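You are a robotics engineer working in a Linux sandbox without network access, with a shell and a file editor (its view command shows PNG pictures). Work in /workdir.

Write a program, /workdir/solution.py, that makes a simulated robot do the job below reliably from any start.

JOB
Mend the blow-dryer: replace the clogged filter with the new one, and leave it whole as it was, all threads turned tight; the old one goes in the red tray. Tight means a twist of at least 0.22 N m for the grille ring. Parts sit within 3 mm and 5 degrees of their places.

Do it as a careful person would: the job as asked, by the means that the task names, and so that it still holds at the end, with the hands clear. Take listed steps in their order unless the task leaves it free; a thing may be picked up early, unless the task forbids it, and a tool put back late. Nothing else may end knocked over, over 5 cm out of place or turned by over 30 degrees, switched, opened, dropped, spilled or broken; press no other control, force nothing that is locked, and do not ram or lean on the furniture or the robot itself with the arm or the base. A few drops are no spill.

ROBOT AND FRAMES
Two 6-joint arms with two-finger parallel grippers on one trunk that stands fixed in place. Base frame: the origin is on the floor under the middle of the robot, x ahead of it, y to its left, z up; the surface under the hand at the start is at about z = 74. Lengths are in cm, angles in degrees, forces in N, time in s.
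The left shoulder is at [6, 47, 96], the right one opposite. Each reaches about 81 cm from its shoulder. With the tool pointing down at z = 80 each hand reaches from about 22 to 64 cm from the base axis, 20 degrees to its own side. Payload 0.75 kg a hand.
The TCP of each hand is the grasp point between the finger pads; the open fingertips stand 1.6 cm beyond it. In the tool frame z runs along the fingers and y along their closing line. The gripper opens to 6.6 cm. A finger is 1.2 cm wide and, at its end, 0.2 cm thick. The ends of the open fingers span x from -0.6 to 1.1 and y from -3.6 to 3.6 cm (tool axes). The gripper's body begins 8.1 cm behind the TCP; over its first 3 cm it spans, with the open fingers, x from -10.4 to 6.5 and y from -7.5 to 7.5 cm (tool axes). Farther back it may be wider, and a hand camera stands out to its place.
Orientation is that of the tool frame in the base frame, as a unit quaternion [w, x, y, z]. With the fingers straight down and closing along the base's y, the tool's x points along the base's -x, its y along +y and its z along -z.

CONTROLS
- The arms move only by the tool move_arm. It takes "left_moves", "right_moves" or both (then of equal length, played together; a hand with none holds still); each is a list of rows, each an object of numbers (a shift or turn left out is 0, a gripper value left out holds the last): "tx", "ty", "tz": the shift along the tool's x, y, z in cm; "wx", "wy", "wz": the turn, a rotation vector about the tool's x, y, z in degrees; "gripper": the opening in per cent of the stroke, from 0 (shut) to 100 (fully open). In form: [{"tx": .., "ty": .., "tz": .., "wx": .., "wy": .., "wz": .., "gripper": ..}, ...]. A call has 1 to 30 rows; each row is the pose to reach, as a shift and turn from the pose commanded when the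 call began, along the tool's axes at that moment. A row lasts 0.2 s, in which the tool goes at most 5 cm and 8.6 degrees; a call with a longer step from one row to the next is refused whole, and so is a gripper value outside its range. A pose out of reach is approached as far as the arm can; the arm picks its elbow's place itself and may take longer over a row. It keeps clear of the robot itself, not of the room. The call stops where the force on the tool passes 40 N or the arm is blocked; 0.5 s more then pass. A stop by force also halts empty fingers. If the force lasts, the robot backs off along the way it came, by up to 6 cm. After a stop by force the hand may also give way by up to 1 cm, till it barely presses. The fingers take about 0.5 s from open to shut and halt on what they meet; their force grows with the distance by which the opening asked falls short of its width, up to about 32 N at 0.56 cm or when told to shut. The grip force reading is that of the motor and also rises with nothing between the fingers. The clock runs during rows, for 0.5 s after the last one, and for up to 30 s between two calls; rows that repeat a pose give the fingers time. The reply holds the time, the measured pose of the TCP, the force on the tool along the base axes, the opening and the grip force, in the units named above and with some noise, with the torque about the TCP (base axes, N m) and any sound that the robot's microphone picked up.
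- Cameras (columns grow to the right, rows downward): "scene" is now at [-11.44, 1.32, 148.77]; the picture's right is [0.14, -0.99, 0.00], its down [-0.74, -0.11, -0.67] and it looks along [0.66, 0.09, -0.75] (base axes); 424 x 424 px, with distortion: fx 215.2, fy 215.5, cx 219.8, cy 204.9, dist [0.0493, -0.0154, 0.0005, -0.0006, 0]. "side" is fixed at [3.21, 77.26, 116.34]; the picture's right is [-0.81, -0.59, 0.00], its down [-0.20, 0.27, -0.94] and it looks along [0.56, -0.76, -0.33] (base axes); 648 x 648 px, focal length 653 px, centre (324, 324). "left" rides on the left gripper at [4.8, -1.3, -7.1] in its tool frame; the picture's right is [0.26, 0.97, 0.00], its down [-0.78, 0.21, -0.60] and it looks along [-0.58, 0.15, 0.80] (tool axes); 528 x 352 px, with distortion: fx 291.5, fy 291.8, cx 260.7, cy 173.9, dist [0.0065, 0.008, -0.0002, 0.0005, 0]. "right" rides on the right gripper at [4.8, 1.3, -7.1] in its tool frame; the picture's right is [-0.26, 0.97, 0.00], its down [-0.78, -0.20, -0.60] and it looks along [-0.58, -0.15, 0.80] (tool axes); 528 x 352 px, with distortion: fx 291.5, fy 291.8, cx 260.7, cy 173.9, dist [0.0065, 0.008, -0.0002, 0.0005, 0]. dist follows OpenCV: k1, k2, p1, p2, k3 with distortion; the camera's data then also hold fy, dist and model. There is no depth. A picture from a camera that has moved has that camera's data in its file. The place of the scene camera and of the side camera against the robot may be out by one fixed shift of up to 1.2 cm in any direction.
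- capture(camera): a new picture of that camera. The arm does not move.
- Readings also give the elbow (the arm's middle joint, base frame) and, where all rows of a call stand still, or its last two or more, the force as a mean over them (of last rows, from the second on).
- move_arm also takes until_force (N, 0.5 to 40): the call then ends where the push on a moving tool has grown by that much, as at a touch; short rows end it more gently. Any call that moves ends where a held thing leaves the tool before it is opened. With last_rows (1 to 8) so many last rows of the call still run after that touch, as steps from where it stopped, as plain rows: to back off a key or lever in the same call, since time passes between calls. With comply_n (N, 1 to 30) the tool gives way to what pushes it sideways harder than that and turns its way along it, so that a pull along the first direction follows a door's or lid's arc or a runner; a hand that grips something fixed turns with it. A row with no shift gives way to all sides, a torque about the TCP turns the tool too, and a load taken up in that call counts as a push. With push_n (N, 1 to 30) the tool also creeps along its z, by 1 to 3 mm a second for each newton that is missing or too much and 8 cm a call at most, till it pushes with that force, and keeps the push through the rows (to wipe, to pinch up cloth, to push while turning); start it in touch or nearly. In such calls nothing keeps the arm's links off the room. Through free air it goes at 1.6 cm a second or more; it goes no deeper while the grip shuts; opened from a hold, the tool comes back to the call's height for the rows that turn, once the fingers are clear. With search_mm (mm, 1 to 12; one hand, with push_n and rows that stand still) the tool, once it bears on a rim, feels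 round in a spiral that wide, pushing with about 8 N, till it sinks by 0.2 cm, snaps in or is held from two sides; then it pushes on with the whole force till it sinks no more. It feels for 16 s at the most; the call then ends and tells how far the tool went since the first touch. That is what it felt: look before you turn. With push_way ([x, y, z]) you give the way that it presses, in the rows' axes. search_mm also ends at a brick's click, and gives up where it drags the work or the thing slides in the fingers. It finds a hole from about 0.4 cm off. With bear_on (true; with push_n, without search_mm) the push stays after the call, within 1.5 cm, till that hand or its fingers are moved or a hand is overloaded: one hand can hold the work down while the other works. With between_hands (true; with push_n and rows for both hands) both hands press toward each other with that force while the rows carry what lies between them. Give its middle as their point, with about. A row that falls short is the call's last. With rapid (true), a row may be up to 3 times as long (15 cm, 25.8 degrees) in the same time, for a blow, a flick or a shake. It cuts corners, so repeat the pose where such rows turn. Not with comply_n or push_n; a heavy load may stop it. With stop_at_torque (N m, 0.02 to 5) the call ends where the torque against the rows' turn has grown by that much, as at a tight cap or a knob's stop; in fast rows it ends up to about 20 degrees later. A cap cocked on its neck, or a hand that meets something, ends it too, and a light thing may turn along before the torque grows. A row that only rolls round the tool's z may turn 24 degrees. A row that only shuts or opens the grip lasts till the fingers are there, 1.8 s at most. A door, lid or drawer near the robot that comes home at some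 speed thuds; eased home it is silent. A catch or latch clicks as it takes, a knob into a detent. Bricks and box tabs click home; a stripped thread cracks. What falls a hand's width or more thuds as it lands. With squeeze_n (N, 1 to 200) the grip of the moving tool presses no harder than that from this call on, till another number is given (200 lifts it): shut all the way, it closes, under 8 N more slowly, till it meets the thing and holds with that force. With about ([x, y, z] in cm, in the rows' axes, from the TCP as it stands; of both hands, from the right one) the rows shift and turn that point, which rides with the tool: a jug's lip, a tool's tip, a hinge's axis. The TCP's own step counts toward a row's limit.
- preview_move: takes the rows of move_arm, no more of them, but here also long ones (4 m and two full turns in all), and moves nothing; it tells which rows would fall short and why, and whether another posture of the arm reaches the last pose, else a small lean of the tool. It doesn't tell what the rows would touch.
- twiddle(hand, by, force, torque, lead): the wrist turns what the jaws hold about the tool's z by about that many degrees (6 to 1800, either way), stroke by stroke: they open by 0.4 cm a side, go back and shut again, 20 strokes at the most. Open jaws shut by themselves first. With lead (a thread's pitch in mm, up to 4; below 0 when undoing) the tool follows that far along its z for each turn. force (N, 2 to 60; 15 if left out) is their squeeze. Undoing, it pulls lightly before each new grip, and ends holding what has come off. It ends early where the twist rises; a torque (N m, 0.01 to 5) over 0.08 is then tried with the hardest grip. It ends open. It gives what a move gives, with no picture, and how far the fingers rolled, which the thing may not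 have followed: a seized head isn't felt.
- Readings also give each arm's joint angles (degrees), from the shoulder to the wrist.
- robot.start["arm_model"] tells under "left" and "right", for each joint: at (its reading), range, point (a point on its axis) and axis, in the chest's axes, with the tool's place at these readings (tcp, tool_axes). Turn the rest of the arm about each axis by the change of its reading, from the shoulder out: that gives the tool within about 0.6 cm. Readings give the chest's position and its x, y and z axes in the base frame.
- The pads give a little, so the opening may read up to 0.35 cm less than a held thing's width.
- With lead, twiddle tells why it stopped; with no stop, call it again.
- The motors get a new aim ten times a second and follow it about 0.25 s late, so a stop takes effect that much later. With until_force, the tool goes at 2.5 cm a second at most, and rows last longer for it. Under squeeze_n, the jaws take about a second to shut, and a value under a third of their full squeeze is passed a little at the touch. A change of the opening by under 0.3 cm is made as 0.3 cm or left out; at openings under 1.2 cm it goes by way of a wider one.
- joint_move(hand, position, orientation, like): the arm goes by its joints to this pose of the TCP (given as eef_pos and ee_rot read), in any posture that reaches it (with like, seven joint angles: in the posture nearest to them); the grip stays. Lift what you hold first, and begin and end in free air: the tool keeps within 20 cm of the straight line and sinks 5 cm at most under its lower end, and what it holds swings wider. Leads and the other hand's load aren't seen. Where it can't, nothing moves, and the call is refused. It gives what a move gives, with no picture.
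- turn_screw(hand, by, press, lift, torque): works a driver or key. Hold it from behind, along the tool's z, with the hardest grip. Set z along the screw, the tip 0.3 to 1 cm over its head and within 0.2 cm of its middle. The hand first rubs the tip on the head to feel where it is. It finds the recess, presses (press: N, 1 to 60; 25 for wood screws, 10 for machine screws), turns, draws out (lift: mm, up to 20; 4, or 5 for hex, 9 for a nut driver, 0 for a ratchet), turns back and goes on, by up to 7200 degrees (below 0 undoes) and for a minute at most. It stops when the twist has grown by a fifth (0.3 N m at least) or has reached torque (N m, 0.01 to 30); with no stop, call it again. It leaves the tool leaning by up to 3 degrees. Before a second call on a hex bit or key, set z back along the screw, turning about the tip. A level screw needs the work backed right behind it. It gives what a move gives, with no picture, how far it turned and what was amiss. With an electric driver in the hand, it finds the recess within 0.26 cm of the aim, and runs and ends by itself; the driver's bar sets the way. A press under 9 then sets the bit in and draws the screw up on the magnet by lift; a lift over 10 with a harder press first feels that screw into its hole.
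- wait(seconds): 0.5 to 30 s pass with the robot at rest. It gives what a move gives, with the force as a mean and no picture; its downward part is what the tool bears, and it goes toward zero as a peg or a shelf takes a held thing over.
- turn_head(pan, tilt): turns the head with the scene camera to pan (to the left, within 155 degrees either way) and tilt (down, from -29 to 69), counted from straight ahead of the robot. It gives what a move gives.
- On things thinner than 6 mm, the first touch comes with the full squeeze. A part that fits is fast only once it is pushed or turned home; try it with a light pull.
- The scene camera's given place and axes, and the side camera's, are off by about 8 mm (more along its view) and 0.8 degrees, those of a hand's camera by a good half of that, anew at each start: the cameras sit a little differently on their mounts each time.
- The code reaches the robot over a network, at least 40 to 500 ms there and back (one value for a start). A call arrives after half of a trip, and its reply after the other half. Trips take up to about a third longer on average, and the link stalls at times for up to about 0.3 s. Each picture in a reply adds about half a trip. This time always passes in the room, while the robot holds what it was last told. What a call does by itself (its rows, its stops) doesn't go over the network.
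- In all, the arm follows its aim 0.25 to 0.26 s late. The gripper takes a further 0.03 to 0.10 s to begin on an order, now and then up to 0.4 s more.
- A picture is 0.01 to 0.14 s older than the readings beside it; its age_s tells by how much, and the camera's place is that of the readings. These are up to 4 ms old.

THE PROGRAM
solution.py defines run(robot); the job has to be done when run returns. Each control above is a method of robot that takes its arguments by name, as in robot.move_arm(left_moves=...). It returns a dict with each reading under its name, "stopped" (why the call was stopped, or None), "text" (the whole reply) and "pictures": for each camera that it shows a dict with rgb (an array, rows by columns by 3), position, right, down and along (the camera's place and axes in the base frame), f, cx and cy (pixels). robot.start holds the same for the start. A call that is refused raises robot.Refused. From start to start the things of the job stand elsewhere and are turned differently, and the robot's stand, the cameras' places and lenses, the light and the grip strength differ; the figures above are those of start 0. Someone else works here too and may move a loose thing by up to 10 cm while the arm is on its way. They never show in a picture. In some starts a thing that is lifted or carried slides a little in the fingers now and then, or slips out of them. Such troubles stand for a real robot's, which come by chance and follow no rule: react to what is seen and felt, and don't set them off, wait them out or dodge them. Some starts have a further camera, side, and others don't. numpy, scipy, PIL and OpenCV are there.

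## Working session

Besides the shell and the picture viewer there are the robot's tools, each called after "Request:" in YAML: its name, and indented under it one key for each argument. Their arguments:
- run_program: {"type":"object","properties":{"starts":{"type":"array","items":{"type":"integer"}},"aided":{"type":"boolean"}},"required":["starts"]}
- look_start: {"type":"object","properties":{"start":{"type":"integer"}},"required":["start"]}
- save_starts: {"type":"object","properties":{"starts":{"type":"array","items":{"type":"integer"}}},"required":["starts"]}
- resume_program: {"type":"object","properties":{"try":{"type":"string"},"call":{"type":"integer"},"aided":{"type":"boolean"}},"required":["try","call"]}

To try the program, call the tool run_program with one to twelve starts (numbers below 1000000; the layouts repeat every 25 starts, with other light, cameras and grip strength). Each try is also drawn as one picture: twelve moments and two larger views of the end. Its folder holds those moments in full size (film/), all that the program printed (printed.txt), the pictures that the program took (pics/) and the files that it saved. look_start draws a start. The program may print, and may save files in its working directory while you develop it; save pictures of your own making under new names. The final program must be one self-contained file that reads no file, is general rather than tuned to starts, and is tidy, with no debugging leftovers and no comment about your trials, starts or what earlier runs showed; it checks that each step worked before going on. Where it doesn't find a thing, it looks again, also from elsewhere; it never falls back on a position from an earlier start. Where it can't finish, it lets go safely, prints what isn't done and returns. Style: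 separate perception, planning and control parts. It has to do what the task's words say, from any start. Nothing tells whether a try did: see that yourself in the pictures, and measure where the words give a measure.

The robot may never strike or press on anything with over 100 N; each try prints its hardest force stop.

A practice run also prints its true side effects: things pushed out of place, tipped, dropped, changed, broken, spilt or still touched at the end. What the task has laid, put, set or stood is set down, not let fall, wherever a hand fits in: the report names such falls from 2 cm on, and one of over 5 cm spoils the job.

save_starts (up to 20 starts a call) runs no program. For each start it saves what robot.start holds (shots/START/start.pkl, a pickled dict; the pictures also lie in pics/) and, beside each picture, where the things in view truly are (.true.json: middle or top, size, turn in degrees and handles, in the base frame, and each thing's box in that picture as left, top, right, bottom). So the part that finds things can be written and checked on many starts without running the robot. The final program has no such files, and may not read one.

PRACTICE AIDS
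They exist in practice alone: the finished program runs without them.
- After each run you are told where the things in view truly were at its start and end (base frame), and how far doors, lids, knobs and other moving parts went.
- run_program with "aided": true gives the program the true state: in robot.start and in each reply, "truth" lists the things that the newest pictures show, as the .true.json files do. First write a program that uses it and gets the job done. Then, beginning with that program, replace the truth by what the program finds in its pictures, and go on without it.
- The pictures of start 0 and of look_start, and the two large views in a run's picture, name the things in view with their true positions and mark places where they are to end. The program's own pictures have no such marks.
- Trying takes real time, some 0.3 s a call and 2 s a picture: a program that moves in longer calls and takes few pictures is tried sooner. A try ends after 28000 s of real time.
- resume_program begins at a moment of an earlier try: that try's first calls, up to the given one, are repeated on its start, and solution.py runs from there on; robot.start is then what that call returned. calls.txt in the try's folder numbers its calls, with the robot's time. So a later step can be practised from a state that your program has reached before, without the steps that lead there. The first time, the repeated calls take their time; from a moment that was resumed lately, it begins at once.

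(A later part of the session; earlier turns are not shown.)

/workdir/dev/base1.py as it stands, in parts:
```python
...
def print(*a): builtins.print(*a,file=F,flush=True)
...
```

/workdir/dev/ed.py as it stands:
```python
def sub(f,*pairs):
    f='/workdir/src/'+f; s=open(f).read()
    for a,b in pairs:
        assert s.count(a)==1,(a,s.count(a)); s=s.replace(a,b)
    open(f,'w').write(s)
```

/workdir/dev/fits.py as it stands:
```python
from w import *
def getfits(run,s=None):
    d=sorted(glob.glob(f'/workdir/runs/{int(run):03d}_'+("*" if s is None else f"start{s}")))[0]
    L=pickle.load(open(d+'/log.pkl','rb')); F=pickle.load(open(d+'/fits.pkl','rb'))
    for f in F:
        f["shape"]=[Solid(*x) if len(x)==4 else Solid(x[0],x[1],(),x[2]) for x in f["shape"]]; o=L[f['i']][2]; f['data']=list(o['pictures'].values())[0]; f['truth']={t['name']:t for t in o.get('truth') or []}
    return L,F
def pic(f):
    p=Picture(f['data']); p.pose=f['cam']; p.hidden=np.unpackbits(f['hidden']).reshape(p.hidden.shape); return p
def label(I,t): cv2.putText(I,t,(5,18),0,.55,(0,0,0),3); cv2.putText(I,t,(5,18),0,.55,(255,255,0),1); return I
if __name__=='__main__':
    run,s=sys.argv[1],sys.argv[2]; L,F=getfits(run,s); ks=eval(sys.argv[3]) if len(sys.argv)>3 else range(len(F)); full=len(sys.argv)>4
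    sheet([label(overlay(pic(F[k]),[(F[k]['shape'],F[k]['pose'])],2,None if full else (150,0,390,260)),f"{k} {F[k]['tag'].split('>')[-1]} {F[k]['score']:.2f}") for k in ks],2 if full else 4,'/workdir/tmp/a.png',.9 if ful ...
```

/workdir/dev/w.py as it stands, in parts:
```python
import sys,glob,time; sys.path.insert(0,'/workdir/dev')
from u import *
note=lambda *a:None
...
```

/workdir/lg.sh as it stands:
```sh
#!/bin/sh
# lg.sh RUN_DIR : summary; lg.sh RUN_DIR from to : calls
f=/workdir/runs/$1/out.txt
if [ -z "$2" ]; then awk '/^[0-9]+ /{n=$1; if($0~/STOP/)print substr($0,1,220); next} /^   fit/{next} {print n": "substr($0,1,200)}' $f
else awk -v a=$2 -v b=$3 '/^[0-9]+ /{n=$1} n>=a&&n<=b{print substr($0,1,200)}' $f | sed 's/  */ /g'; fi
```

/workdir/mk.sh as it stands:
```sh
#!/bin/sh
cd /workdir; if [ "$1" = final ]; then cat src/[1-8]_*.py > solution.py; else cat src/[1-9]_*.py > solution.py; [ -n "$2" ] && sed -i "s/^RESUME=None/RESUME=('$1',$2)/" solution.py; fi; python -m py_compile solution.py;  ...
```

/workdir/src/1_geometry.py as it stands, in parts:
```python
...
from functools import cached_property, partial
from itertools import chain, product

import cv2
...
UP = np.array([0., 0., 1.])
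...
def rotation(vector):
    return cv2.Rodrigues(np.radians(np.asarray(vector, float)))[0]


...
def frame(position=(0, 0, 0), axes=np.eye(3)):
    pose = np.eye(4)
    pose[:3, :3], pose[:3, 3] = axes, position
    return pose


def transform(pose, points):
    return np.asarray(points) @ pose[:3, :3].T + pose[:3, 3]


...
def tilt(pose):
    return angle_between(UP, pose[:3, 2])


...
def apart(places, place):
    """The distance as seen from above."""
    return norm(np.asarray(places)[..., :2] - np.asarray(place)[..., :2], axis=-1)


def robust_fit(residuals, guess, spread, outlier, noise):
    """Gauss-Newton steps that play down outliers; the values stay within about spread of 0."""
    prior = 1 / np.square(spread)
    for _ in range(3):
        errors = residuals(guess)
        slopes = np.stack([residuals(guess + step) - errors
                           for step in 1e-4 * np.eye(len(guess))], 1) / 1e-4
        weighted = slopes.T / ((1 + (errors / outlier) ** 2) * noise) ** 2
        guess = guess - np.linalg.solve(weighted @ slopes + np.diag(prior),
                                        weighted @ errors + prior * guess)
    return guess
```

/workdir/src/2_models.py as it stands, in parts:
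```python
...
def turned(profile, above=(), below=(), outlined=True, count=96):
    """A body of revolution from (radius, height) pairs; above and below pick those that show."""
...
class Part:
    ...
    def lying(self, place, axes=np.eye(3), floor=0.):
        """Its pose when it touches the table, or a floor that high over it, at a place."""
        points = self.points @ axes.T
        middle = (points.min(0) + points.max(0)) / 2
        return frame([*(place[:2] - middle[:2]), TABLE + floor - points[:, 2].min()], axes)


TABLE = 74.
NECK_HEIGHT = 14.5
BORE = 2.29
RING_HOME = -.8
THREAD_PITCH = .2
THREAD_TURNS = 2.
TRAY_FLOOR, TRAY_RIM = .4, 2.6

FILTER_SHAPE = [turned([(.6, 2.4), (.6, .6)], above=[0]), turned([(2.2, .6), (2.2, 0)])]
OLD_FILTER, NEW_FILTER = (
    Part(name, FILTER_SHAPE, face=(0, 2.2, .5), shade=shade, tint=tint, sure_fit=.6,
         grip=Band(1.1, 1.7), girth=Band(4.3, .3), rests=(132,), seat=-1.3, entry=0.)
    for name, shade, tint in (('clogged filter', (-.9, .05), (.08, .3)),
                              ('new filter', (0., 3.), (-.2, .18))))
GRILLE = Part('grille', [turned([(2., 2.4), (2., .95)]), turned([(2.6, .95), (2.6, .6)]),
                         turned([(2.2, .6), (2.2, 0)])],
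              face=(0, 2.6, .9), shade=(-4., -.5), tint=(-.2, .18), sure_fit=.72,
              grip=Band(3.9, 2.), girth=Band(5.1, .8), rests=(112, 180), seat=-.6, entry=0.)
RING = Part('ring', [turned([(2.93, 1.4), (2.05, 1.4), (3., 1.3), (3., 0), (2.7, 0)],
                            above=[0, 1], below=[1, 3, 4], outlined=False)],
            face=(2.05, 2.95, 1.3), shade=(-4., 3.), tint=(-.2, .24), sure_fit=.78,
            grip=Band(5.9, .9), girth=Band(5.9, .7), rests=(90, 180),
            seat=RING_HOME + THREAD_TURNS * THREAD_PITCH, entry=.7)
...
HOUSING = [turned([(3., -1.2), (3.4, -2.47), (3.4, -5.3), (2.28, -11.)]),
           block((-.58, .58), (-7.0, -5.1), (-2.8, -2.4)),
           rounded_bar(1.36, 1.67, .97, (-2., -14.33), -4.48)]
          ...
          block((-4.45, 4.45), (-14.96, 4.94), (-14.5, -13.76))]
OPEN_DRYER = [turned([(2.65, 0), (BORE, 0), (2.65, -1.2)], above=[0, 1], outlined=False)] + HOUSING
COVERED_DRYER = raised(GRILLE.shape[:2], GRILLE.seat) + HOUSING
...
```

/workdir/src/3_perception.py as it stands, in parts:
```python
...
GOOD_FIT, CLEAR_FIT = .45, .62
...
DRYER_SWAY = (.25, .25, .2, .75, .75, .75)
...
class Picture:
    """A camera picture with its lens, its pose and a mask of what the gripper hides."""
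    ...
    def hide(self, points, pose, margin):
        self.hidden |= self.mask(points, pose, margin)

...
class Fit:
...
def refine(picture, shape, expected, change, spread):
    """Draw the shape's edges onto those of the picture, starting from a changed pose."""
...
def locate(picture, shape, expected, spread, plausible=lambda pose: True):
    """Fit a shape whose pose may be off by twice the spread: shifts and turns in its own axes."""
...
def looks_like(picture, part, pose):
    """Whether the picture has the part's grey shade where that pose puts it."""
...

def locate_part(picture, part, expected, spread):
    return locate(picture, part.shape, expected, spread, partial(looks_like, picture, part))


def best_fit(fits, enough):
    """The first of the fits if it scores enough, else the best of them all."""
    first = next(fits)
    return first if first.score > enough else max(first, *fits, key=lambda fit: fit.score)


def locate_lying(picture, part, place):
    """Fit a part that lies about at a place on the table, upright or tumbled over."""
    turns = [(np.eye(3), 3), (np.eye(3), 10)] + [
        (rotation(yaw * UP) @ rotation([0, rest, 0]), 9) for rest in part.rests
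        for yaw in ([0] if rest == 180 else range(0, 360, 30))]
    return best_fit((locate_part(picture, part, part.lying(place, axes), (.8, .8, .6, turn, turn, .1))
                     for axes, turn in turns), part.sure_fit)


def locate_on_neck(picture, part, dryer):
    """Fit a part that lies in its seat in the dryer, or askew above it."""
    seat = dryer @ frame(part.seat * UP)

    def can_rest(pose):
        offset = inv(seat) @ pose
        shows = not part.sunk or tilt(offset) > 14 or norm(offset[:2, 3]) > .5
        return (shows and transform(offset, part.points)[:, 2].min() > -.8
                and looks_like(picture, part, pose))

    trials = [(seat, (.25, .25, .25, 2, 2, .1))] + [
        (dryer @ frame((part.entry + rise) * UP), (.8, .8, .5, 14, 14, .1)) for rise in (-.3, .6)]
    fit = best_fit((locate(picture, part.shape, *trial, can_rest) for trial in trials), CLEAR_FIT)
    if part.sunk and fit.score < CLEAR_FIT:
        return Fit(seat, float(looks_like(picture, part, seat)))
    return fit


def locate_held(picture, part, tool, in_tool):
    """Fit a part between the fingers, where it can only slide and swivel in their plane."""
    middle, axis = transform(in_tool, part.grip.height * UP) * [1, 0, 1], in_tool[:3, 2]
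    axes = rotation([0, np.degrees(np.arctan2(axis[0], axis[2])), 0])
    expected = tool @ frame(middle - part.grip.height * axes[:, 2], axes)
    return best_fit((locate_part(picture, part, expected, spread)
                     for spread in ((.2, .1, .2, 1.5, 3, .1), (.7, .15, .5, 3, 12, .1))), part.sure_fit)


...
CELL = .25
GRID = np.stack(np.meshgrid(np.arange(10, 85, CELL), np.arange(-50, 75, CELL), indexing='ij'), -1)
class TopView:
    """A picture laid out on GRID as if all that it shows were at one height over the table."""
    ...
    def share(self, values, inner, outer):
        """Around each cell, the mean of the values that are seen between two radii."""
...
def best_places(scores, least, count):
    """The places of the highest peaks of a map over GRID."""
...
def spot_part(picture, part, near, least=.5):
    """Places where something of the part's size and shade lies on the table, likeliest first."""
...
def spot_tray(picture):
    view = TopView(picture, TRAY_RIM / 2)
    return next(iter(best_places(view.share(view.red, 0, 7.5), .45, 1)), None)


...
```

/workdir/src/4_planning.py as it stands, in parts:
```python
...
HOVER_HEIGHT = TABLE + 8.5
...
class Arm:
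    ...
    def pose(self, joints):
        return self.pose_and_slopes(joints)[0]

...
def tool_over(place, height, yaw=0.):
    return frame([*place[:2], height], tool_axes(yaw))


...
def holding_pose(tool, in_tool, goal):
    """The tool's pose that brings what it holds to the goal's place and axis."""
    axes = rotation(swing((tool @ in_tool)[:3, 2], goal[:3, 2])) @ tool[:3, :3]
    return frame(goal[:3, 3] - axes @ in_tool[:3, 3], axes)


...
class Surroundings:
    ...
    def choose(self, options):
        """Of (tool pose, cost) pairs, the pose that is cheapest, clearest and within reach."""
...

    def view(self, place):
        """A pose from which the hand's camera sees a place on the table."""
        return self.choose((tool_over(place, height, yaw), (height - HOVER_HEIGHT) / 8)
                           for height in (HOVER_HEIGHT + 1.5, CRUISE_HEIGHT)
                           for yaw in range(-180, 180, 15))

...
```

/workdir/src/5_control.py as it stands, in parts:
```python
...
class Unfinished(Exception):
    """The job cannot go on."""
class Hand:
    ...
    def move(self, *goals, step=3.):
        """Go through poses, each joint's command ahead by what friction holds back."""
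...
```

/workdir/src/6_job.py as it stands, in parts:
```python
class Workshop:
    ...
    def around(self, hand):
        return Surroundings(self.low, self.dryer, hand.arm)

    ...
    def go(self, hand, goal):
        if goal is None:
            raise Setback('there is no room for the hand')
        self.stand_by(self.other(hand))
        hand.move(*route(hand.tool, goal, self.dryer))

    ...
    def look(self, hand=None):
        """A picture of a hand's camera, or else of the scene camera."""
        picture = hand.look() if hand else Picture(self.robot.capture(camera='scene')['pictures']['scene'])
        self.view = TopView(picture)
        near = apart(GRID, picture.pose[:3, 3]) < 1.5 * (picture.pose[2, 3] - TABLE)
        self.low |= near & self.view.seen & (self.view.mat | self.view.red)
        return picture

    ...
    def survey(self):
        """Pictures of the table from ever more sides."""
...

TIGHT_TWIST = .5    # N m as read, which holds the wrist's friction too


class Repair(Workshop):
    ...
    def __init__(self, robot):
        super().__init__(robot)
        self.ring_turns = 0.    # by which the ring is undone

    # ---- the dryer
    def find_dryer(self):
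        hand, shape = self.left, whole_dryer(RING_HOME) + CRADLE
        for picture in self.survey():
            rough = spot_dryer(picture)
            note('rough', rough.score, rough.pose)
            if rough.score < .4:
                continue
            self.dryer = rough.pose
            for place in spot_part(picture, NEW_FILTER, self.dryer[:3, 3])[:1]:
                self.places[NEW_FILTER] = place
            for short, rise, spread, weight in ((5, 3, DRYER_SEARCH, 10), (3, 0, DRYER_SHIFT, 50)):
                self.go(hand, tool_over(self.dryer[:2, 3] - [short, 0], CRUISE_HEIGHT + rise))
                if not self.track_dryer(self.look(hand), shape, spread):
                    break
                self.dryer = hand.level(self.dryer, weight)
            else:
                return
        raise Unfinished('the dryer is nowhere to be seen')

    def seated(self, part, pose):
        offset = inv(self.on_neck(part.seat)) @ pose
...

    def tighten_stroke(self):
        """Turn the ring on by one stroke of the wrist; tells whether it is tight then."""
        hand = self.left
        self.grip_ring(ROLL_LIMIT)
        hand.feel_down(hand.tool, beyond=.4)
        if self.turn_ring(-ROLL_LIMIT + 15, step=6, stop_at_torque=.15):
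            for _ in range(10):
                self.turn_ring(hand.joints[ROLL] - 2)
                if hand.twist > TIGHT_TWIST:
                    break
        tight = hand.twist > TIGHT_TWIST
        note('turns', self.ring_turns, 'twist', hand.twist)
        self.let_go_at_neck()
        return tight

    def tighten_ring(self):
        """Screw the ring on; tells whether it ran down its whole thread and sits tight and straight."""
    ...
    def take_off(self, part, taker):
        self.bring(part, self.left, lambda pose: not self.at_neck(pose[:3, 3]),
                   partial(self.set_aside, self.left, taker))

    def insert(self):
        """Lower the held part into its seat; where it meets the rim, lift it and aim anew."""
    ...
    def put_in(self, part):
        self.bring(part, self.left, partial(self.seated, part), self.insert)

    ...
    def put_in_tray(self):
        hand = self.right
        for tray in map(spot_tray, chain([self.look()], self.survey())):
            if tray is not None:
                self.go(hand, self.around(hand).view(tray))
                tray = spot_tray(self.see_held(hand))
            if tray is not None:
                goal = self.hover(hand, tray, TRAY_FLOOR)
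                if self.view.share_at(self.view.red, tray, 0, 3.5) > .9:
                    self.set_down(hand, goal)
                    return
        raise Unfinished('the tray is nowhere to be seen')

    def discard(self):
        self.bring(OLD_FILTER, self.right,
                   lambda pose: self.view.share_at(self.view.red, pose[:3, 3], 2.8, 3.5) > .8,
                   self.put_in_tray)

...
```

```bash
cd /workdir && ./lg.sh 013_start1 178 231 | sed 's/ne\[[^]]*\]y[-0-9]*t[0-9]* //' | cut -c1-150
```

```text
178 259 insert>go 14 [48.33 9.9 92.86] q6 41.4 w 5.86 Fz -2.6 Tz 0.02 bl[48.2, 9.7, 89.4]y-78t2 gr[48.1, 9.5, 91.4]y52t3 
 fit 104 pic 179 locate_part 1 0.95 [48.18 9.98 90.98] tilt[3. 0.4] d [ 0. -0.01 -0.01]
 fit 105 pic 179 track_dryer 5 0.84 [48.29 10.15 88.88] tilt[1.9 0.9] d [0.07 0.04 0.09]
rel high [-0.14 -0.09 2.1 ] tilt[ 1.1 -0.5]
180 260 insert>settle 1 [48.45 10.07 91.69] q6 41.1 w 5.86 Fz 0.9 Tz -0.01 bl[48.2, 9.7, 89.4]y-78t2 gr[48.2, 9.7, 90.3]y52t2 
181 261 settle>trim 1 [48.43 10.04 92. ] q6 41.0 w 5.86 Fz -1.0 Tz -0.01 bl[48.2, 9.7, 89.4]y-78t2 gr[48.2, 9.7, 90.6]y52t2 
 fit 106 pic 182 locate_part 1 0.94 [48.33 10.04 90.29] tilt[2. 0.9] d [ 0. -0.01 -0. ]
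 fit 107 pic 182 track_dryer 5 0.78 [48.33 10.12 88.93] tilt[1.6 0.9] d [ 0.04 -0.03 0.05]
rel low [-0.02 -0.04 1.36] tilt[ 0.4 -0.1]
183 262 feel_down>trim 1 [48.42 10.09 90.85] q6 41.0 w 5.86 Fz -2.4 Tz -0.01 bl[48.2, 9.7, 89.4]y-78t2 gr[48.2, 9.7, 89.4]y52t3 
184 263 feel_down>trim 1 [48.47 10.06 90.51] q6 41.0 w 5.86 Fz 11.4 Tz -0.04 bl[48.2, 9.7, 89.4]y-78t2 gr[48.2, 9.7, 89.1]y52t2 
 fit 108 pic 185 locate_part 1 0.73 [48.28 10.1 88.69] tilt[1.7 1. ] d [ 0.02 -0.03 0.01]
 fit 109 pic 185 locate_part 1 0.73 [48.28 10.1 88.69] tilt[1.7 1. ] d [ 0.02 -0.03 0.01]
 fit 110 pic 185 track_dryer 5 0.87 [48.33 10.12 88.91] tilt[1.8 1.1] d [-0. 0. -0.02]
rel down [-0.05 -0.02 -0.23] tilt[-0.1 -0.1]
186 266 let_go_at_neck>release 3 [48.4 9.99 90.54] q6 41.0 w 6.59 Fz 0.5 Tz -0.02 bl[48.2, 9.7, 89.4]y-78t2 gr[48.3, 9.7, 89.1]y52t2 
187 267 let_go_at_neck>back_off 4 [48.55 9.91 93.06] q6 41.0 w 6.59 Fz -3.4 Tz 0.01 bl[48.2, 9.7, 89.4]y-78t2 gr[48.3, 9.7, 89.1]y52t2 
 fit 111 pic 188 best_fit 1 0.72 [48.26 10.15 88.7 ] tilt[1.5 1.1] d [-0.06 0.02 0.19]
 fit 112 pic 188 track_dryer 4 0.81 [48.3 10.17 88.88] tilt[1.6 1.1] d [-0.03 0.05 -0.03]
seated? [-0.03 -0.02 0.22] tilt[-0.2 0.1]
189 272 tighten_stroke>grip_ring 16 [48.26 9.96 93.63] q6 164.7 w 6.59 Fz -1.9 Tz -0.04 bl[48.2, 9.7, 89.4]y-78t2 gr[48.3, 9.7, 89.1]y52t2 
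 fit 113 pic 190 track_dryer 5 0.73 [48.4 10.16 89.01] tilt[2.2 1.8] d [ 0.1 -0.01 0.14]
191 273 grip_ring>settle 2 [48.26 10.03 91.63] q6 165.0 w 6.59 Fz -1.3 Tz -0.04 bl[48.2, 9.7, 89.4]y-78t2 gr[48.3, 9.7, 89.1]y52t2 
192 274 settle>trim 1 [48.42 10.1 91.69] q6 165.1 w 6.59 Fz -1.9 Tz -0.04 bl[48.2, 9.7, 89.4]y-78t2 gr[48.3, 9.7, 89.1]y52t2 
193 275 settle>trim 1 [48.49 10.08 92.2 ] q6 165.1 w 6.59 Fz 1.9 Tz -0.01 bl[48.2, 9.7, 89.4]y-78t2 gr[48.3, 9.7, 89.1]y52t2 
194 276 grip_ring>settle 2 [48.28 10.1 90.71] q6 165.0 w 6.59 Fz 0.6 Tz 0.01 bl[48.2, 9.7, 89.4]y-78t2 gr[48.3, 9.7, 89.1]y52t2 
195 277 settle>trim 1 [48.34 10.09 90.59] q6 165.0 w 6.59 Fz -0.2 Tz -0.01 bl[48.2, 9.7, 89.4]y-78t2 gr[48.3, 9.7, 89.1]y52t2 
196 278 grip_ring>take 1 [48.42 10.14 90.67] q6 164.9 w 5.95 Fz 0.0 Tz 0.02 bl[48.2, 9.7, 89.4]y-78t2 gr[48.3, 9.7, 89.1]y52t2 
197 279 feel_down>trim 1 [48.43 10.11 90.65] q6 164.9 w 5.95 Fz 4.0 Tz 0.04 bl[48.2, 9.7, 89.4]y-78t2 gr[48.3, 9.7, 89.1]y52t2 
198 280 feel_down>trim 1 [48.47 10.09 90.64] q6 164.8 w 5.95 Fz 4.5 Tz -0.01 bl[48.2, 9.7, 89.4]y-78t2 gr[48.3, 9.7, 89.1]y51t2 
199 281 feel_down>trim 1 [48.47 10.08 90.62] q6 164.7 w 5.95 Fz 11.2 Tz -0.03 bl[48.3, 9.7, 89.4]y-78t2 gr[48.3, 9.7, 89.1]y51t2 
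200 288 turn_ring>roll 30 [48.62 10.04 90.45] q6 -12.9 w 5.95 Fz 11.2 Tz 0.04 bl[48.4, 9.7, 89.4]y-79t2 gr[48.5, 9.7, 89.0]y-126t2 
201 293 turn_ring>roll 23 [48.64 10.1 90.29] q6 -149.4 w 5.95 Fz 8.3 Tz 0.08 bl[48.5, 9.7, 89.4]y-79t3 gr[48.5, 9.7, 88.9]y97t3 
turns 1.1274896093858566 twist 0.08
202 295 let_go_at_neck>release 3 [48.66 10.1 90.3 ] q6 -149.5 w 6.59 Fz -1.6 Tz -0.01 bl[48.5, 9.7, 89.4]y-79t3 gr[48.5, 9.7, 88.9]y97t3 
203 296 let_go_at_neck>back_off 4 [48.81 9.99 92.99] q6 -149.5 w 6.59 Fz -4.1 Tz 0.02 bl[48.5, 9.7, 89.4]y-79t3 gr[48.5, 9.7, 88.9]y97t3 
204 303 tighten_stroke>grip_ring 30 [48.83 9.92 93.62] q6 86.8 w 6.59 Fz -0.8 Tz 0.01 bl[48.5, 9.7, 89.4]y-79t3 gr[48.5, 9.7, 88.9]y97t3 
205 306 tighten_stroke>grip_ring 10 [48.65 9.95 93.45] q6 164.5 w 6.59 Fz -1.0 Tz 0.04 bl[48.5, 9.7, 89.4]y-79t3 gr[48.5, 9.7, 88.9]y97t3 
 fit 114 pic 206 track_dryer 5 0.73 [48.66 10.15 89.02] tilt[2.2 3.4] d [ 0.27 -0.01 0. ]
207 307 grip_ring>settle 2 [48.81 10.07 91.85] q6 164.9 w 6.59 Fz 1.7 Tz 0.02 bl[48.5, 9.7, 89.4]y-79t3 gr[48.5, 9.7, 88.9]y97t3 
208 308 grip_ring>settle 2 [48.69 10.14 90.47] q6 164.8 w 6.59 Fz 1.0 Tz 0.03 bl[48.5, 9.7, 89.4]y-79t3 gr[48.5, 9.7, 88.9]y97t3 
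209 310 grip_ring>take 1 [48.71 10.13 90.46] q6 164.8 w 5.95 Fz 0.1 Tz 0.02 bl[48.5, 9.7, 89.4]y-79t3 gr[48.6, 9.7, 88.9]y97t3 
210 311 feel_down>trim 1 [48.72 10.13 90.44] q6 164.8 w 5.95 Fz 11.5 Tz 0.0 bl[48.5, 9.7, 89.4]y-79t3 gr[48.6, 9.7, 88.9]y97t3 
211 317 turn_ring>roll 30 [48.82 10.01 90.35] q6 -12.9 w 5.95 Fz 1.7 Tz 0.08 bl[48.5, 9.7, 89.4]y-79t3 gr[48.6, 9.7, 88.8]y-81t3 
212 323 turn_ring>roll 23 [48.77 10.09 90.24] q6 -149.4 w 5.95 Fz 7.8 Tz 0.08 bl[48.6, 9.7, 89.4]y-80t3 gr[48.6, 9.7, 88.7]y143t3 
turns 0.2546078232748842 twist 0.08
213 324 let_go_at_neck>release 3 [48.7 10.15 89.88] q6 -149.2 w 6.59 Fz -2.2 Tz 0.0 bl[48.6, 9.7, 89.4]y-80t3 gr[48.6, 9.7, 88.7]y143t3 
214 325 let_go_at_neck>back_off 4 [48.8 10.02 92.61] q6 -149.2 w 6.59 Fz 0.4 Tz -0.01 bl[48.6, 9.7, 89.4]y-80t3 gr[48.6, 9.7, 88.7]y143t3 
215 332 tighten_stroke>grip_ring 30 [48.84 10.02 93.31] q6 86.5 w 6.59 Fz 1.0 Tz -0.02 bl[48.6, 9.7, 89.4]y-80t3 gr[48.6, 9.7, 88.7]y143t3 
216 335 tighten_stroke>grip_ring 10 [48.87 10.1 93.34] q6 164.5 w 6.59 Fz -2.9 Tz -0.02 bl[48.6, 9.7, 89.4]y-80t3 gr[48.6, 9.7, 88.7]y143t3 
 fit 115 pic 217 track_dryer 5 0.75 [48.8 10.12 89.06] tilt[2.1 4. ] d [ 0.14 -0.02 0.04]
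218 336 grip_ring>settle 2 [48.93 10.09 91.62] q6 164.8 w 6.59 Fz -1.1 Tz -0.02 bl[48.6, 9.7, 89.4]y-80t3 gr[48.6, 9.7, 88.7]y143t3 
219 338 grip_ring>settle 2 [48.74 10.07 90.12] q6 164.8 w 6.59 Fz -2.0 Tz -0.02 bl[48.6, 9.7, 89.4]y-80t3 gr[48.6, 9.7, 88.7]y143t3 
220 338 settle>trim 1 [48.79 10.02 90.09] q6 164.8 w 6.59 Fz -2.3 Tz 0.03 bl[48.6, 9.7, 89.4]y-80t3 gr[48.6, 9.7, 88.7]y143t3 
221 340 grip_ring>take 1 [48.84 10.05 90.07] q6 164.8 w 5.95 Fz 1.8 Tz -0.01 bl[48.6, 9.7, 89.4]y-80t3 gr[48.6, 9.7, 88.7]y143t3 
222 341 feel_down>trim 1 [48.83 10.05 90.07] q6 164.8 w 5.95 Fz 10.9 Tz 0.0 bl[48.6, 9.7, 89.4]y-80t3 gr[48.6, 9.7, 88.7]y143t3 
223 346 turn_ring>roll 30 [48.95 10.08 89.96] q6 53.1 w 5.95 Fz -7.3 Tz -0.24 bl[48.8, 9.7, 89.4]y-80t4 gr[48.8, 9.7, 88.7]y31t4 STOP stopped in row 2
224 347 turn_ring>roll 1 [48.95 10.09 89.93] q6 53.2 w 5.94 Fz 7.4 Tz 0.2 bl[48.8, 9.7, 89.4]y-80t4 gr[48.8, 9.7, 88.7]y32t4 
225 348 turn_ring>roll 1 [48.95 10.1 89.92] q6 51.7 w 5.94 Fz -1.8 Tz 0.33 bl[48.8, 9.7, 89.4]y-80t4 gr[48.8, 9.7, 88.7]y30t4 
226 348 turn_ring>roll 1 [48.96 10.1 89.92] q6 50.2 w 5.92 Fz -0.9 Tz 0.37 bl[48.8, 9.7, 89.4]y-80t4 gr[48.8, 9.7, 88.7]y29t4 
227 349 turn_ring>roll 1 [48.96 10.1 89.92] q6 48.4 w 5.92 Fz -1.2 Tz 0.43 bl[48.8, 9.7, 89.4]y-80t4 gr[48.8, 9.7, 88.7]y27t4 
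228 350 turn_ring>roll 1 [48.97 10.1 89.92] q6 46.6 w 5.92 Fz -3.8 Tz 0.57 bl[48.8, 9.7, 89.4]y-80t4 gr[48.8, 9.7, 88.7]y25t4 
turns -0.07346738564402414 twist 0.57
229 352 let_go_at_neck>release 3 [48.97 10.17 89.76] q6 47.8 w 6.59 Fz 1.0 Tz 0.02 bl[48.8, 9.6, 89.4]y-80t4 gr[48.8, 9.7, 88.7]y25t4 
230 353 let_go_at_neck>back_off 4 [49.23 10.02 92.91] q6 49.2 w 6.59 Fz 0.7 Tz -0.02 bl[48.8, 9.6, 89.4]y-80t4 gr[48.8, 9.7, 88.7]y25t4 
 fit 116 pic 231 best_fit 1 0.77 [48.78 10.09 88.29] tilt[1.4 4.3] d [ 0. -0.05 -0.37]
 fit 117 pic 231 track_dryer 4 0.85 [48.75 10.03 88.82] tilt[3. 2.4] d [-0.05 -0.09 -0.23]
seated? [ 0.05 0.03 -0.14] tilt[-1.5 2. ]
STEP put the clogged filter in the tray
```

```bash
cd /workdir && cat > /tmp/e.py <<'EOF'
import sys; sys.path.insert(0,'/workdir/dev')
from ed import sub
sub('2_models.py',
("FILTER_SHAPE = [turned([(.6, 2.4), (.6, .6)], above=[0]), turned([(2.2, .6), (2.2, 0)])]",
"FILTER_SHAPE = [turned([(.5, 2.4), (.6, 2.2), (.6, .55)], above=[0]), turned([(2.2, .55)]),\n                turned([(2.2, .55), (2.2, 0)])]"),
("TRAY_FLOOR, TRAY_RIM = .4, 2.6","TRAY_SIZE, TRAY_FLOOR, TRAY_RIM = np.array([11., 14.]), .4, 2.6"),
("OPEN_DRYER = [turned([(2.65, 0), (BORE, 0), (2.65, -1.2)], above=[0, 1], outlined=False)] + HOUSING",
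"NECK = [turned([(2.65, 0), (2.29, 0), (2.65, -1.2)], above=[0, 1], outlined=False)]\nOPEN_DRYER = NECK + HOUSING"),
("BORE = 2.29\n",""),
("tint=tint, sure_fit=.6,","tint=tint, sure_fit=.65,"))
sub('3_perception.py',
('''    return best_fit((locate_part(picture, part, part.lying(place, axes), (.8, .8, .6, turn, turn, .1))
                     for axes, turn in turns), part.sure_fit)
''','''
    def can_rest(pose):
        return (min(abs(tilt(pose) - rest) for rest in (0, *part.rests)) < 14
                and -1 < transform(pose, part.points)[:, 2].min() - TABLE < 1.3
                and looks_like(picture, part, pose))

    fits = (locate(picture, part.shape, part.lying(place, axes), (.8, .8, .6, turn, turn, .1), can_rest)
            for axes, turn in turns)
    return best_fit(fits, part.sure_fit, at_least=2)
'''),
('''def best_fit(fits, enough):
    """The first of the fits if it scores enough, else the best of them all."""
    first = next(fits)
    return first if first.score > enough else max(first, *fits, key=lambda fit: fit.score)
''','''def best_fit(fits, enough, at_least=1):
    """The best of the first fits if it scores enough, else the best of them all."""
    score = attrgetter('score')
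    first = max(islice(fits, at_least), key=score)
    return first if first.score > enough else max(first, *fits, key=score)
'''),
('''    seat = dryer @ frame(part.seat * UP)

''','''    seat = dryer @ frame(part.seat * UP)
    by_shade = Fit(seat, float(looks_like(picture, part, seat)))
    if part.sunk and refine(picture, NECK, dryer, np.zeros(6), DRYER_SWAY).score > .85:
        return by_shade

'''),
('''    if part.sunk and fit.score < CLEAR_FIT:
        return Fit(seat, float(looks_like(picture, part, seat)))
    return fit
''','''    return by_shade if part.sunk and fit.score < CLEAR_FIT else fit
'''),
('''def locate_part(picture, part, expected, spread):
    return locate(picture, part.shape, expected, spread, partial(looks_like, picture, part))


''',''),
('''    return best_fit((locate_part(picture, part, expected, spread)
                     for spread in ((.2, .1, .2, 1.5, 3, .1), (.7, .15, .5, 3, 12, .1))), part.sure_fit)
''','''    fits = (locate(picture, part.shape, expected, spread, partial(looks_like, picture, part))
            for spread in ((.2, .1, .2, 1.5, 3, .1), (.7, .15, .5, 3, 12, .1)))
    return best_fit(fits, part.sure_fit)
'''),
('''    view = TopView(picture, TRAY_RIM / 2)
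    return next(iter(best_places(view.share(view.red, 0, 7.5), .45, 1)), None)
''','''    """The middle of the tray-sized oblong that takes in most red and least else, if any."""
    view = TopView(picture, .8 * TRAY_RIM)
    votes = ((2. * view.red - 1) * view.seen).astype(np.float32)
    cells = CELL * np.moveaxis(np.mgrid[-36:37, -36:37], 0, -1)
    oblongs = [np.all(abs(cells @ rotation(yaw * UP)[:2, :2]) < TRAY_SIZE / 2, axis=-1)
               for yaw in range(0, 180, 6)]
    scores = np.max([cv2.filter2D(votes, -1, oblong / oblong.sum()) for oblong in oblongs], axis=0)
    return GRID[scores > .98 * scores.max()].mean(0) if scores.max() > .15 else None
'''))
sub('1_geometry.py',("from itertools import chain, product\n","from itertools import chain, islice, product\nfrom operator import attrgetter\n"))
sub('4_planning.py',
('''    def view(self, place):
        """A pose from which the hand's camera sees a place on the table."""
        return self.choose((tool_over(place, height, yaw), (height - HOVER_HEIGHT) / 8)
''','''    def view(self, place, radius=2.5):
        """A pose from which the hand's camera sees all of a thing of that radius on the table."""
        short = frame([radius, 0, 0])
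        return self.choose((tool_over(place, height, yaw) @ short, (height - HOVER_HEIGHT) / 8)
'''))
sub('6_job.py',
('''        for tray in map(spot_tray, chain([self.look()], self.survey())):
            if tray is not None:
                self.go(hand, self.around(hand).view(tray))
''','''        for tray in chain([self.tray], map(spot_tray, self.survey())):
            if tray is not None:
                self.go(hand, self.around(hand).view(tray, TRAY_SIZE.mean() / 2))
'''),
('''            if tray is not None:
                goal = self.hover''','''            note('tray', tray)
            if tray is not None:
                goal = self.hover'''),
('''    def discard(self):
''','''    def discard(self):
        self.tray = spot_tray(next(self.survey()))
'''),
('''        self.ring_turns = 0.    # by which the ring is undone
''','''        self.home = None        # the dryer's pose as it was found
        self.tray = None        # where the tray is taken to be
        self.ring_turns = 0.    # by which the ring is undone
'''),
('''            else:
                return
        raise Unfinished('the dryer''','''            else:
                self.home = self.dryer
                return
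        raise Unfinished('the dryer'''),
('''TIGHT_TWIST = .5    # N m as read, which holds the wrist's friction too
''','''# In N m as read, with the wrist's friction: the twist that counts as tight, and the one aimed at.
TIGHT_TWIST, AIMED_TWIST = .35, .5
'''),
('''                if hand.twist > TIGHT_TWIST:
                    break''','''                if hand.twist > AIMED_TWIST:
                    break'''),
('''        note('turns', self.ring_turns, 'twist', hand.twist)
''','''        note('turns', self.ring_turns, 'twist', hand.twist)
        if tight:
            self.straighten_dryer()
'''),
('''    def tighten_stroke(self):''','''    def straighten_dryer(self):
        """Ease the dryer, held by its ring, back to where it stood in its cradle."""
        hand = self.left
        ring = (hand.tool @ hand.in_tool)[:3, 3]
        note('off home', ring - self.home[:3, 3])
        if apart(ring, self.home[:3, 3]) > .5:
            upright = frame([*self.home[:2, 3], ring[2]], self.home[:3, :3])
            hand.move(holding_pose(hand.tool, hand.in_tool, upright), step=.2)

    def tighten_stroke(self):'''),
('''        for _ in range(3):
            self.put_in(GRILLE)
            self.put_in(RING)
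            if self.tighten_ring():
                return
            self.take_off(RING, self.left)
''','''        for attempt in range(3):
            if attempt:
                self.take_off(RING, self.left)
            self.put_in(GRILLE)
            self.put_in(RING)
            if self.tighten_ring():
                return
'''))
EOF
python /tmp/e.py; cd dev; cat > t8.py <<'EOF'
from fits import *
L,F=getfits(13,1)
for k,part in ((34,NEW_FILTER),(35,NEW_FILTER),(118,OLD_FILTER),(132,OLD_FILTER),(139,OLD_FILTER)):
    p=pic(F[k]); t=time.time(); f=locate_lying(p,part,spot_part(p,part,F[k]['pose'][:3,3],.3)[0]); print(k,round(f.score,2),f.pose[:3,3],tilt(f.pose).round(1),round(time.time()-t,1))
for k in (137,138,139):
    p=pic(F[k]); p.hide(OLD_FILTER.points,F[k]['pose'],3); t=time.time(); print(spot_tray(p),time.time()-t)
for i,(n,k,o) in enumerate(L):
    if 'scene' in o.get('pictures',{}): print(i,spot_tray(Picture(o['pictures']['scene'])))
EOF
python t8.py
```

```text
34 0.72 [43.94 22.59 74.32] 0.1 0.4
35 0.84 [44.13 22.65 74.22] 0.5 0.4
118 0.81 [31.15 -3.84 74.03] 5.2 0.4
132 0.5 [30.14 -4.31 73.27] 5.1 1.8
139 0.81 [ 52.61 -18.46  74.38] 3.6 0.4
[ 50.75 -18.25] 0.23667454719543457
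[ 51.16 -18.36] 0.20299315452575684
[ 50.75 -18.25] 0.20902538299560547
0 [ 51.5  -19.59]
3 [ 51.5  -19.62]
44 [ 51.5  -19.62]
59 [ 51.38 -19.62]
86 [ 51.43 -19.61]
256 None
258 [ 51.38 -19.62]
```

```bash
cd /workdir && ./mk.sh && du -sh runs && df -h . | tail -1
```

```text
1491 solution.py
331M	runs
/dev/vda        252G  1.9G   80G   3% /
```

Request:
run_program:
  starts: [0,9,12,20]
  aided: true

```text
start 0: the program ran to its end; ended at 457 s after 273 calls; force stops 0; side effects: none; picture: runs/014_start0/film.png
truly, at the start (base frame, cm): new filter middle [48.6, 36.4, 75.2], turned -75.0 degrees; black grille middle [48.1, 20.0, 89.1], turned -90.0 degrees; grille ring middle [48.1, 20.0, 88.4], turned -90.0 degrees; scrap top [50.1, -8.0, 74.4], turned -90.0 degrees; cream dryer housing middle [48.1, 14.4, 81.7], turned -90.0 degrees; wood-handled spoon middle [35.1, 16.0, 74.4], turned -82.0 degrees; red tray middle [50.1, -8.0, 75.3], turned -90.0 degrees
truly, at the end (base frame, cm): new filter middle [48.0, 20.1, 88.7], turned -75.0 degrees; black grille middle [48.0, 20.1, 89.4], turned -79.0 degrees; grille ring middle [48.0, 20.1, 88.7], turned 31.0 degrees; clogged filter middle [49.8, -7.8, 75.6], turned -91.0 degrees; scrap top [50.1, -8.0, 74.4], turned -90.0 degrees; cream dryer housing middle [48.1, 14.5, 82.0], turned -89.0 degrees; wood-handled spoon middle [35.1, 16.0, 74.4], turned -82.0 degrees; red tray middle [50.1, -8.0, 75.3], turned -90.0 degrees
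The dryer is mended, and the clogged filter lies in the tray.

start 9: the program ran to its end; ended at 395 s after 256 calls; force stops 0; side effects: none; picture: runs/014_start9/film.png
truly, at the start (base frame, cm): new filter middle [58.7, 27.0, 75.2], turned -107.0 degrees; black grille middle [53.1, 15.0, 89.1], turned -90.0 degrees; grille ring middle [53.1, 15.0, 88.4], turned -90.0 degrees; scrap top [55.1, -13.0, 74.4], turned -90.0 degrees; cream dryer housing middle [53.1, 9.4, 81.7], turned -90.0 degrees; wood-handled spoon middle [40.1, 11.0, 74.4], turned -82.0 degrees; red tray middle [55.1, -13.0, 75.3], turned -90.0 degrees; leaflet middle [78.7, 16.1, 87.3], turned -85.0 degrees
truly, at the end (base frame, cm): new filter middle [53.0, 14.9, 88.7], turned -106.0 degrees; black grille middle [53.0, 14.9, 89.4], turned -88.0 degrees; grille ring middle [53.0, 14.9, 88.7], turned 34.0 degrees; clogged filter middle [54.8, -12.6, 75.6], turned -90.0 degrees; scrap top [55.2, -12.9, 74.4], turned -90.0 degrees; cream dryer housing middle [53.1, 9.4, 81.9], turned -90.0 degrees; wood-handled spoon middle [40.1, 11.0, 74.4], turned -82.0 degrees; red tray middle [55.2, -12.9, 75.3], turned -90.0 degrees
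The dryer is mended, and the clogged filter lies in the tray.

start 12: the program ran to its end; ended at 188 s after 118 calls; force stops 0; side effects: none; picture: runs/014_start12/film.png
truly, at the start (base frame, cm): new filter middle [48.9, 21.7, 75.2], turned 10.0 degrees; black grille middle [48.1, 10.0, 89.1], turned -90.0 degrees; grille ring middle [48.1, 10.0, 88.4], turned -90.0 degrees; scrap top [50.1, -18.0, 74.4], turned -90.0 degrees; cream dryer housing middle [48.1, 4.4, 81.7], turned -90.0 degrees; wood-handled spoon middle [35.1, 6.0, 74.4], turned -82.0 degrees; red tray middle [50.1, -18.0, 75.3], turned -90.0 degrees
truly, at the end (base frame, cm): new filter middle [48.9, 21.7, 75.2], turned 10.0 degrees; black grille middle [30.8, -2.9, 75.2], turned -91.0 degrees; grille ring middle [32.9, 17.1, 74.7], turned 55.0 degrees; clogged filter middle [39.5, 29.1, 75.2], turned -90.0 degrees; scrap top [50.1, -18.0, 74.4], turned -90.0 degrees; red tray middle [50.1, -18.0, 75.3], turned -90.0 degrees; cream dryer housing middle [48.1, 4.4, 81.8], turned -90.0 degrees; wood-handled spoon middle [35.1, 6.0, 74.4], turned -82.0 degrees
Stopped: there is no bare place on the table. Not done: take out the clogged filter, put in the new filter, fit the grille and tighten the ring, put the clogged filter in the tray.

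start 20: the program ran to its end; ended at 235 s after 111 calls; force stops 5, the hardest at 58 N; side effects: hd body tipped; hd body was pushed out of place; picture: runs/014_start20/film.png
truly, at the start (base frame, cm): new filter middle [34.7, 17.6, 75.2], turned -69.0 degrees; black grille middle [48.1, 15.0, 89.1], turned -90.0 degrees; grille ring middle [48.1, 15.0, 88.4], turned -90.0 degrees; scrap top [50.1, -13.0, 74.4], turned -90.0 degrees; red tray middle [50.1, -13.0, 75.3], turned -90.0 degrees; cream dryer housing middle [48.1, 9.4, 81.7], turned -90.0 degrees; wood-handled spoon middle [35.1, 11.0, 74.4], turned -82.0 degrees
truly, at the end (base frame, cm): new filter middle [34.7, 17.6, 75.2], turned -69.0 degrees; black grille middle [37.9, -6.2, 78.1], turned -127.0 degrees; grille ring middle [37.6, -5.9, 78.1], turned 57.0 degrees; scrap top [50.1, -13.0, 74.4], turned -90.0 degrees; red tray middle [50.1, -13.0, 75.3], turned -90.0 degrees; cream dryer housing middle [28.8, -5.3, 76.3], turned -132.0 degrees
Stopped: row 1 steps farther than a row can; nothing moved. Not done: take off the grille, take out the clogged filter, put in the new filter, fit the grille and tighten the ring, put the clogged filter in the tray.
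```

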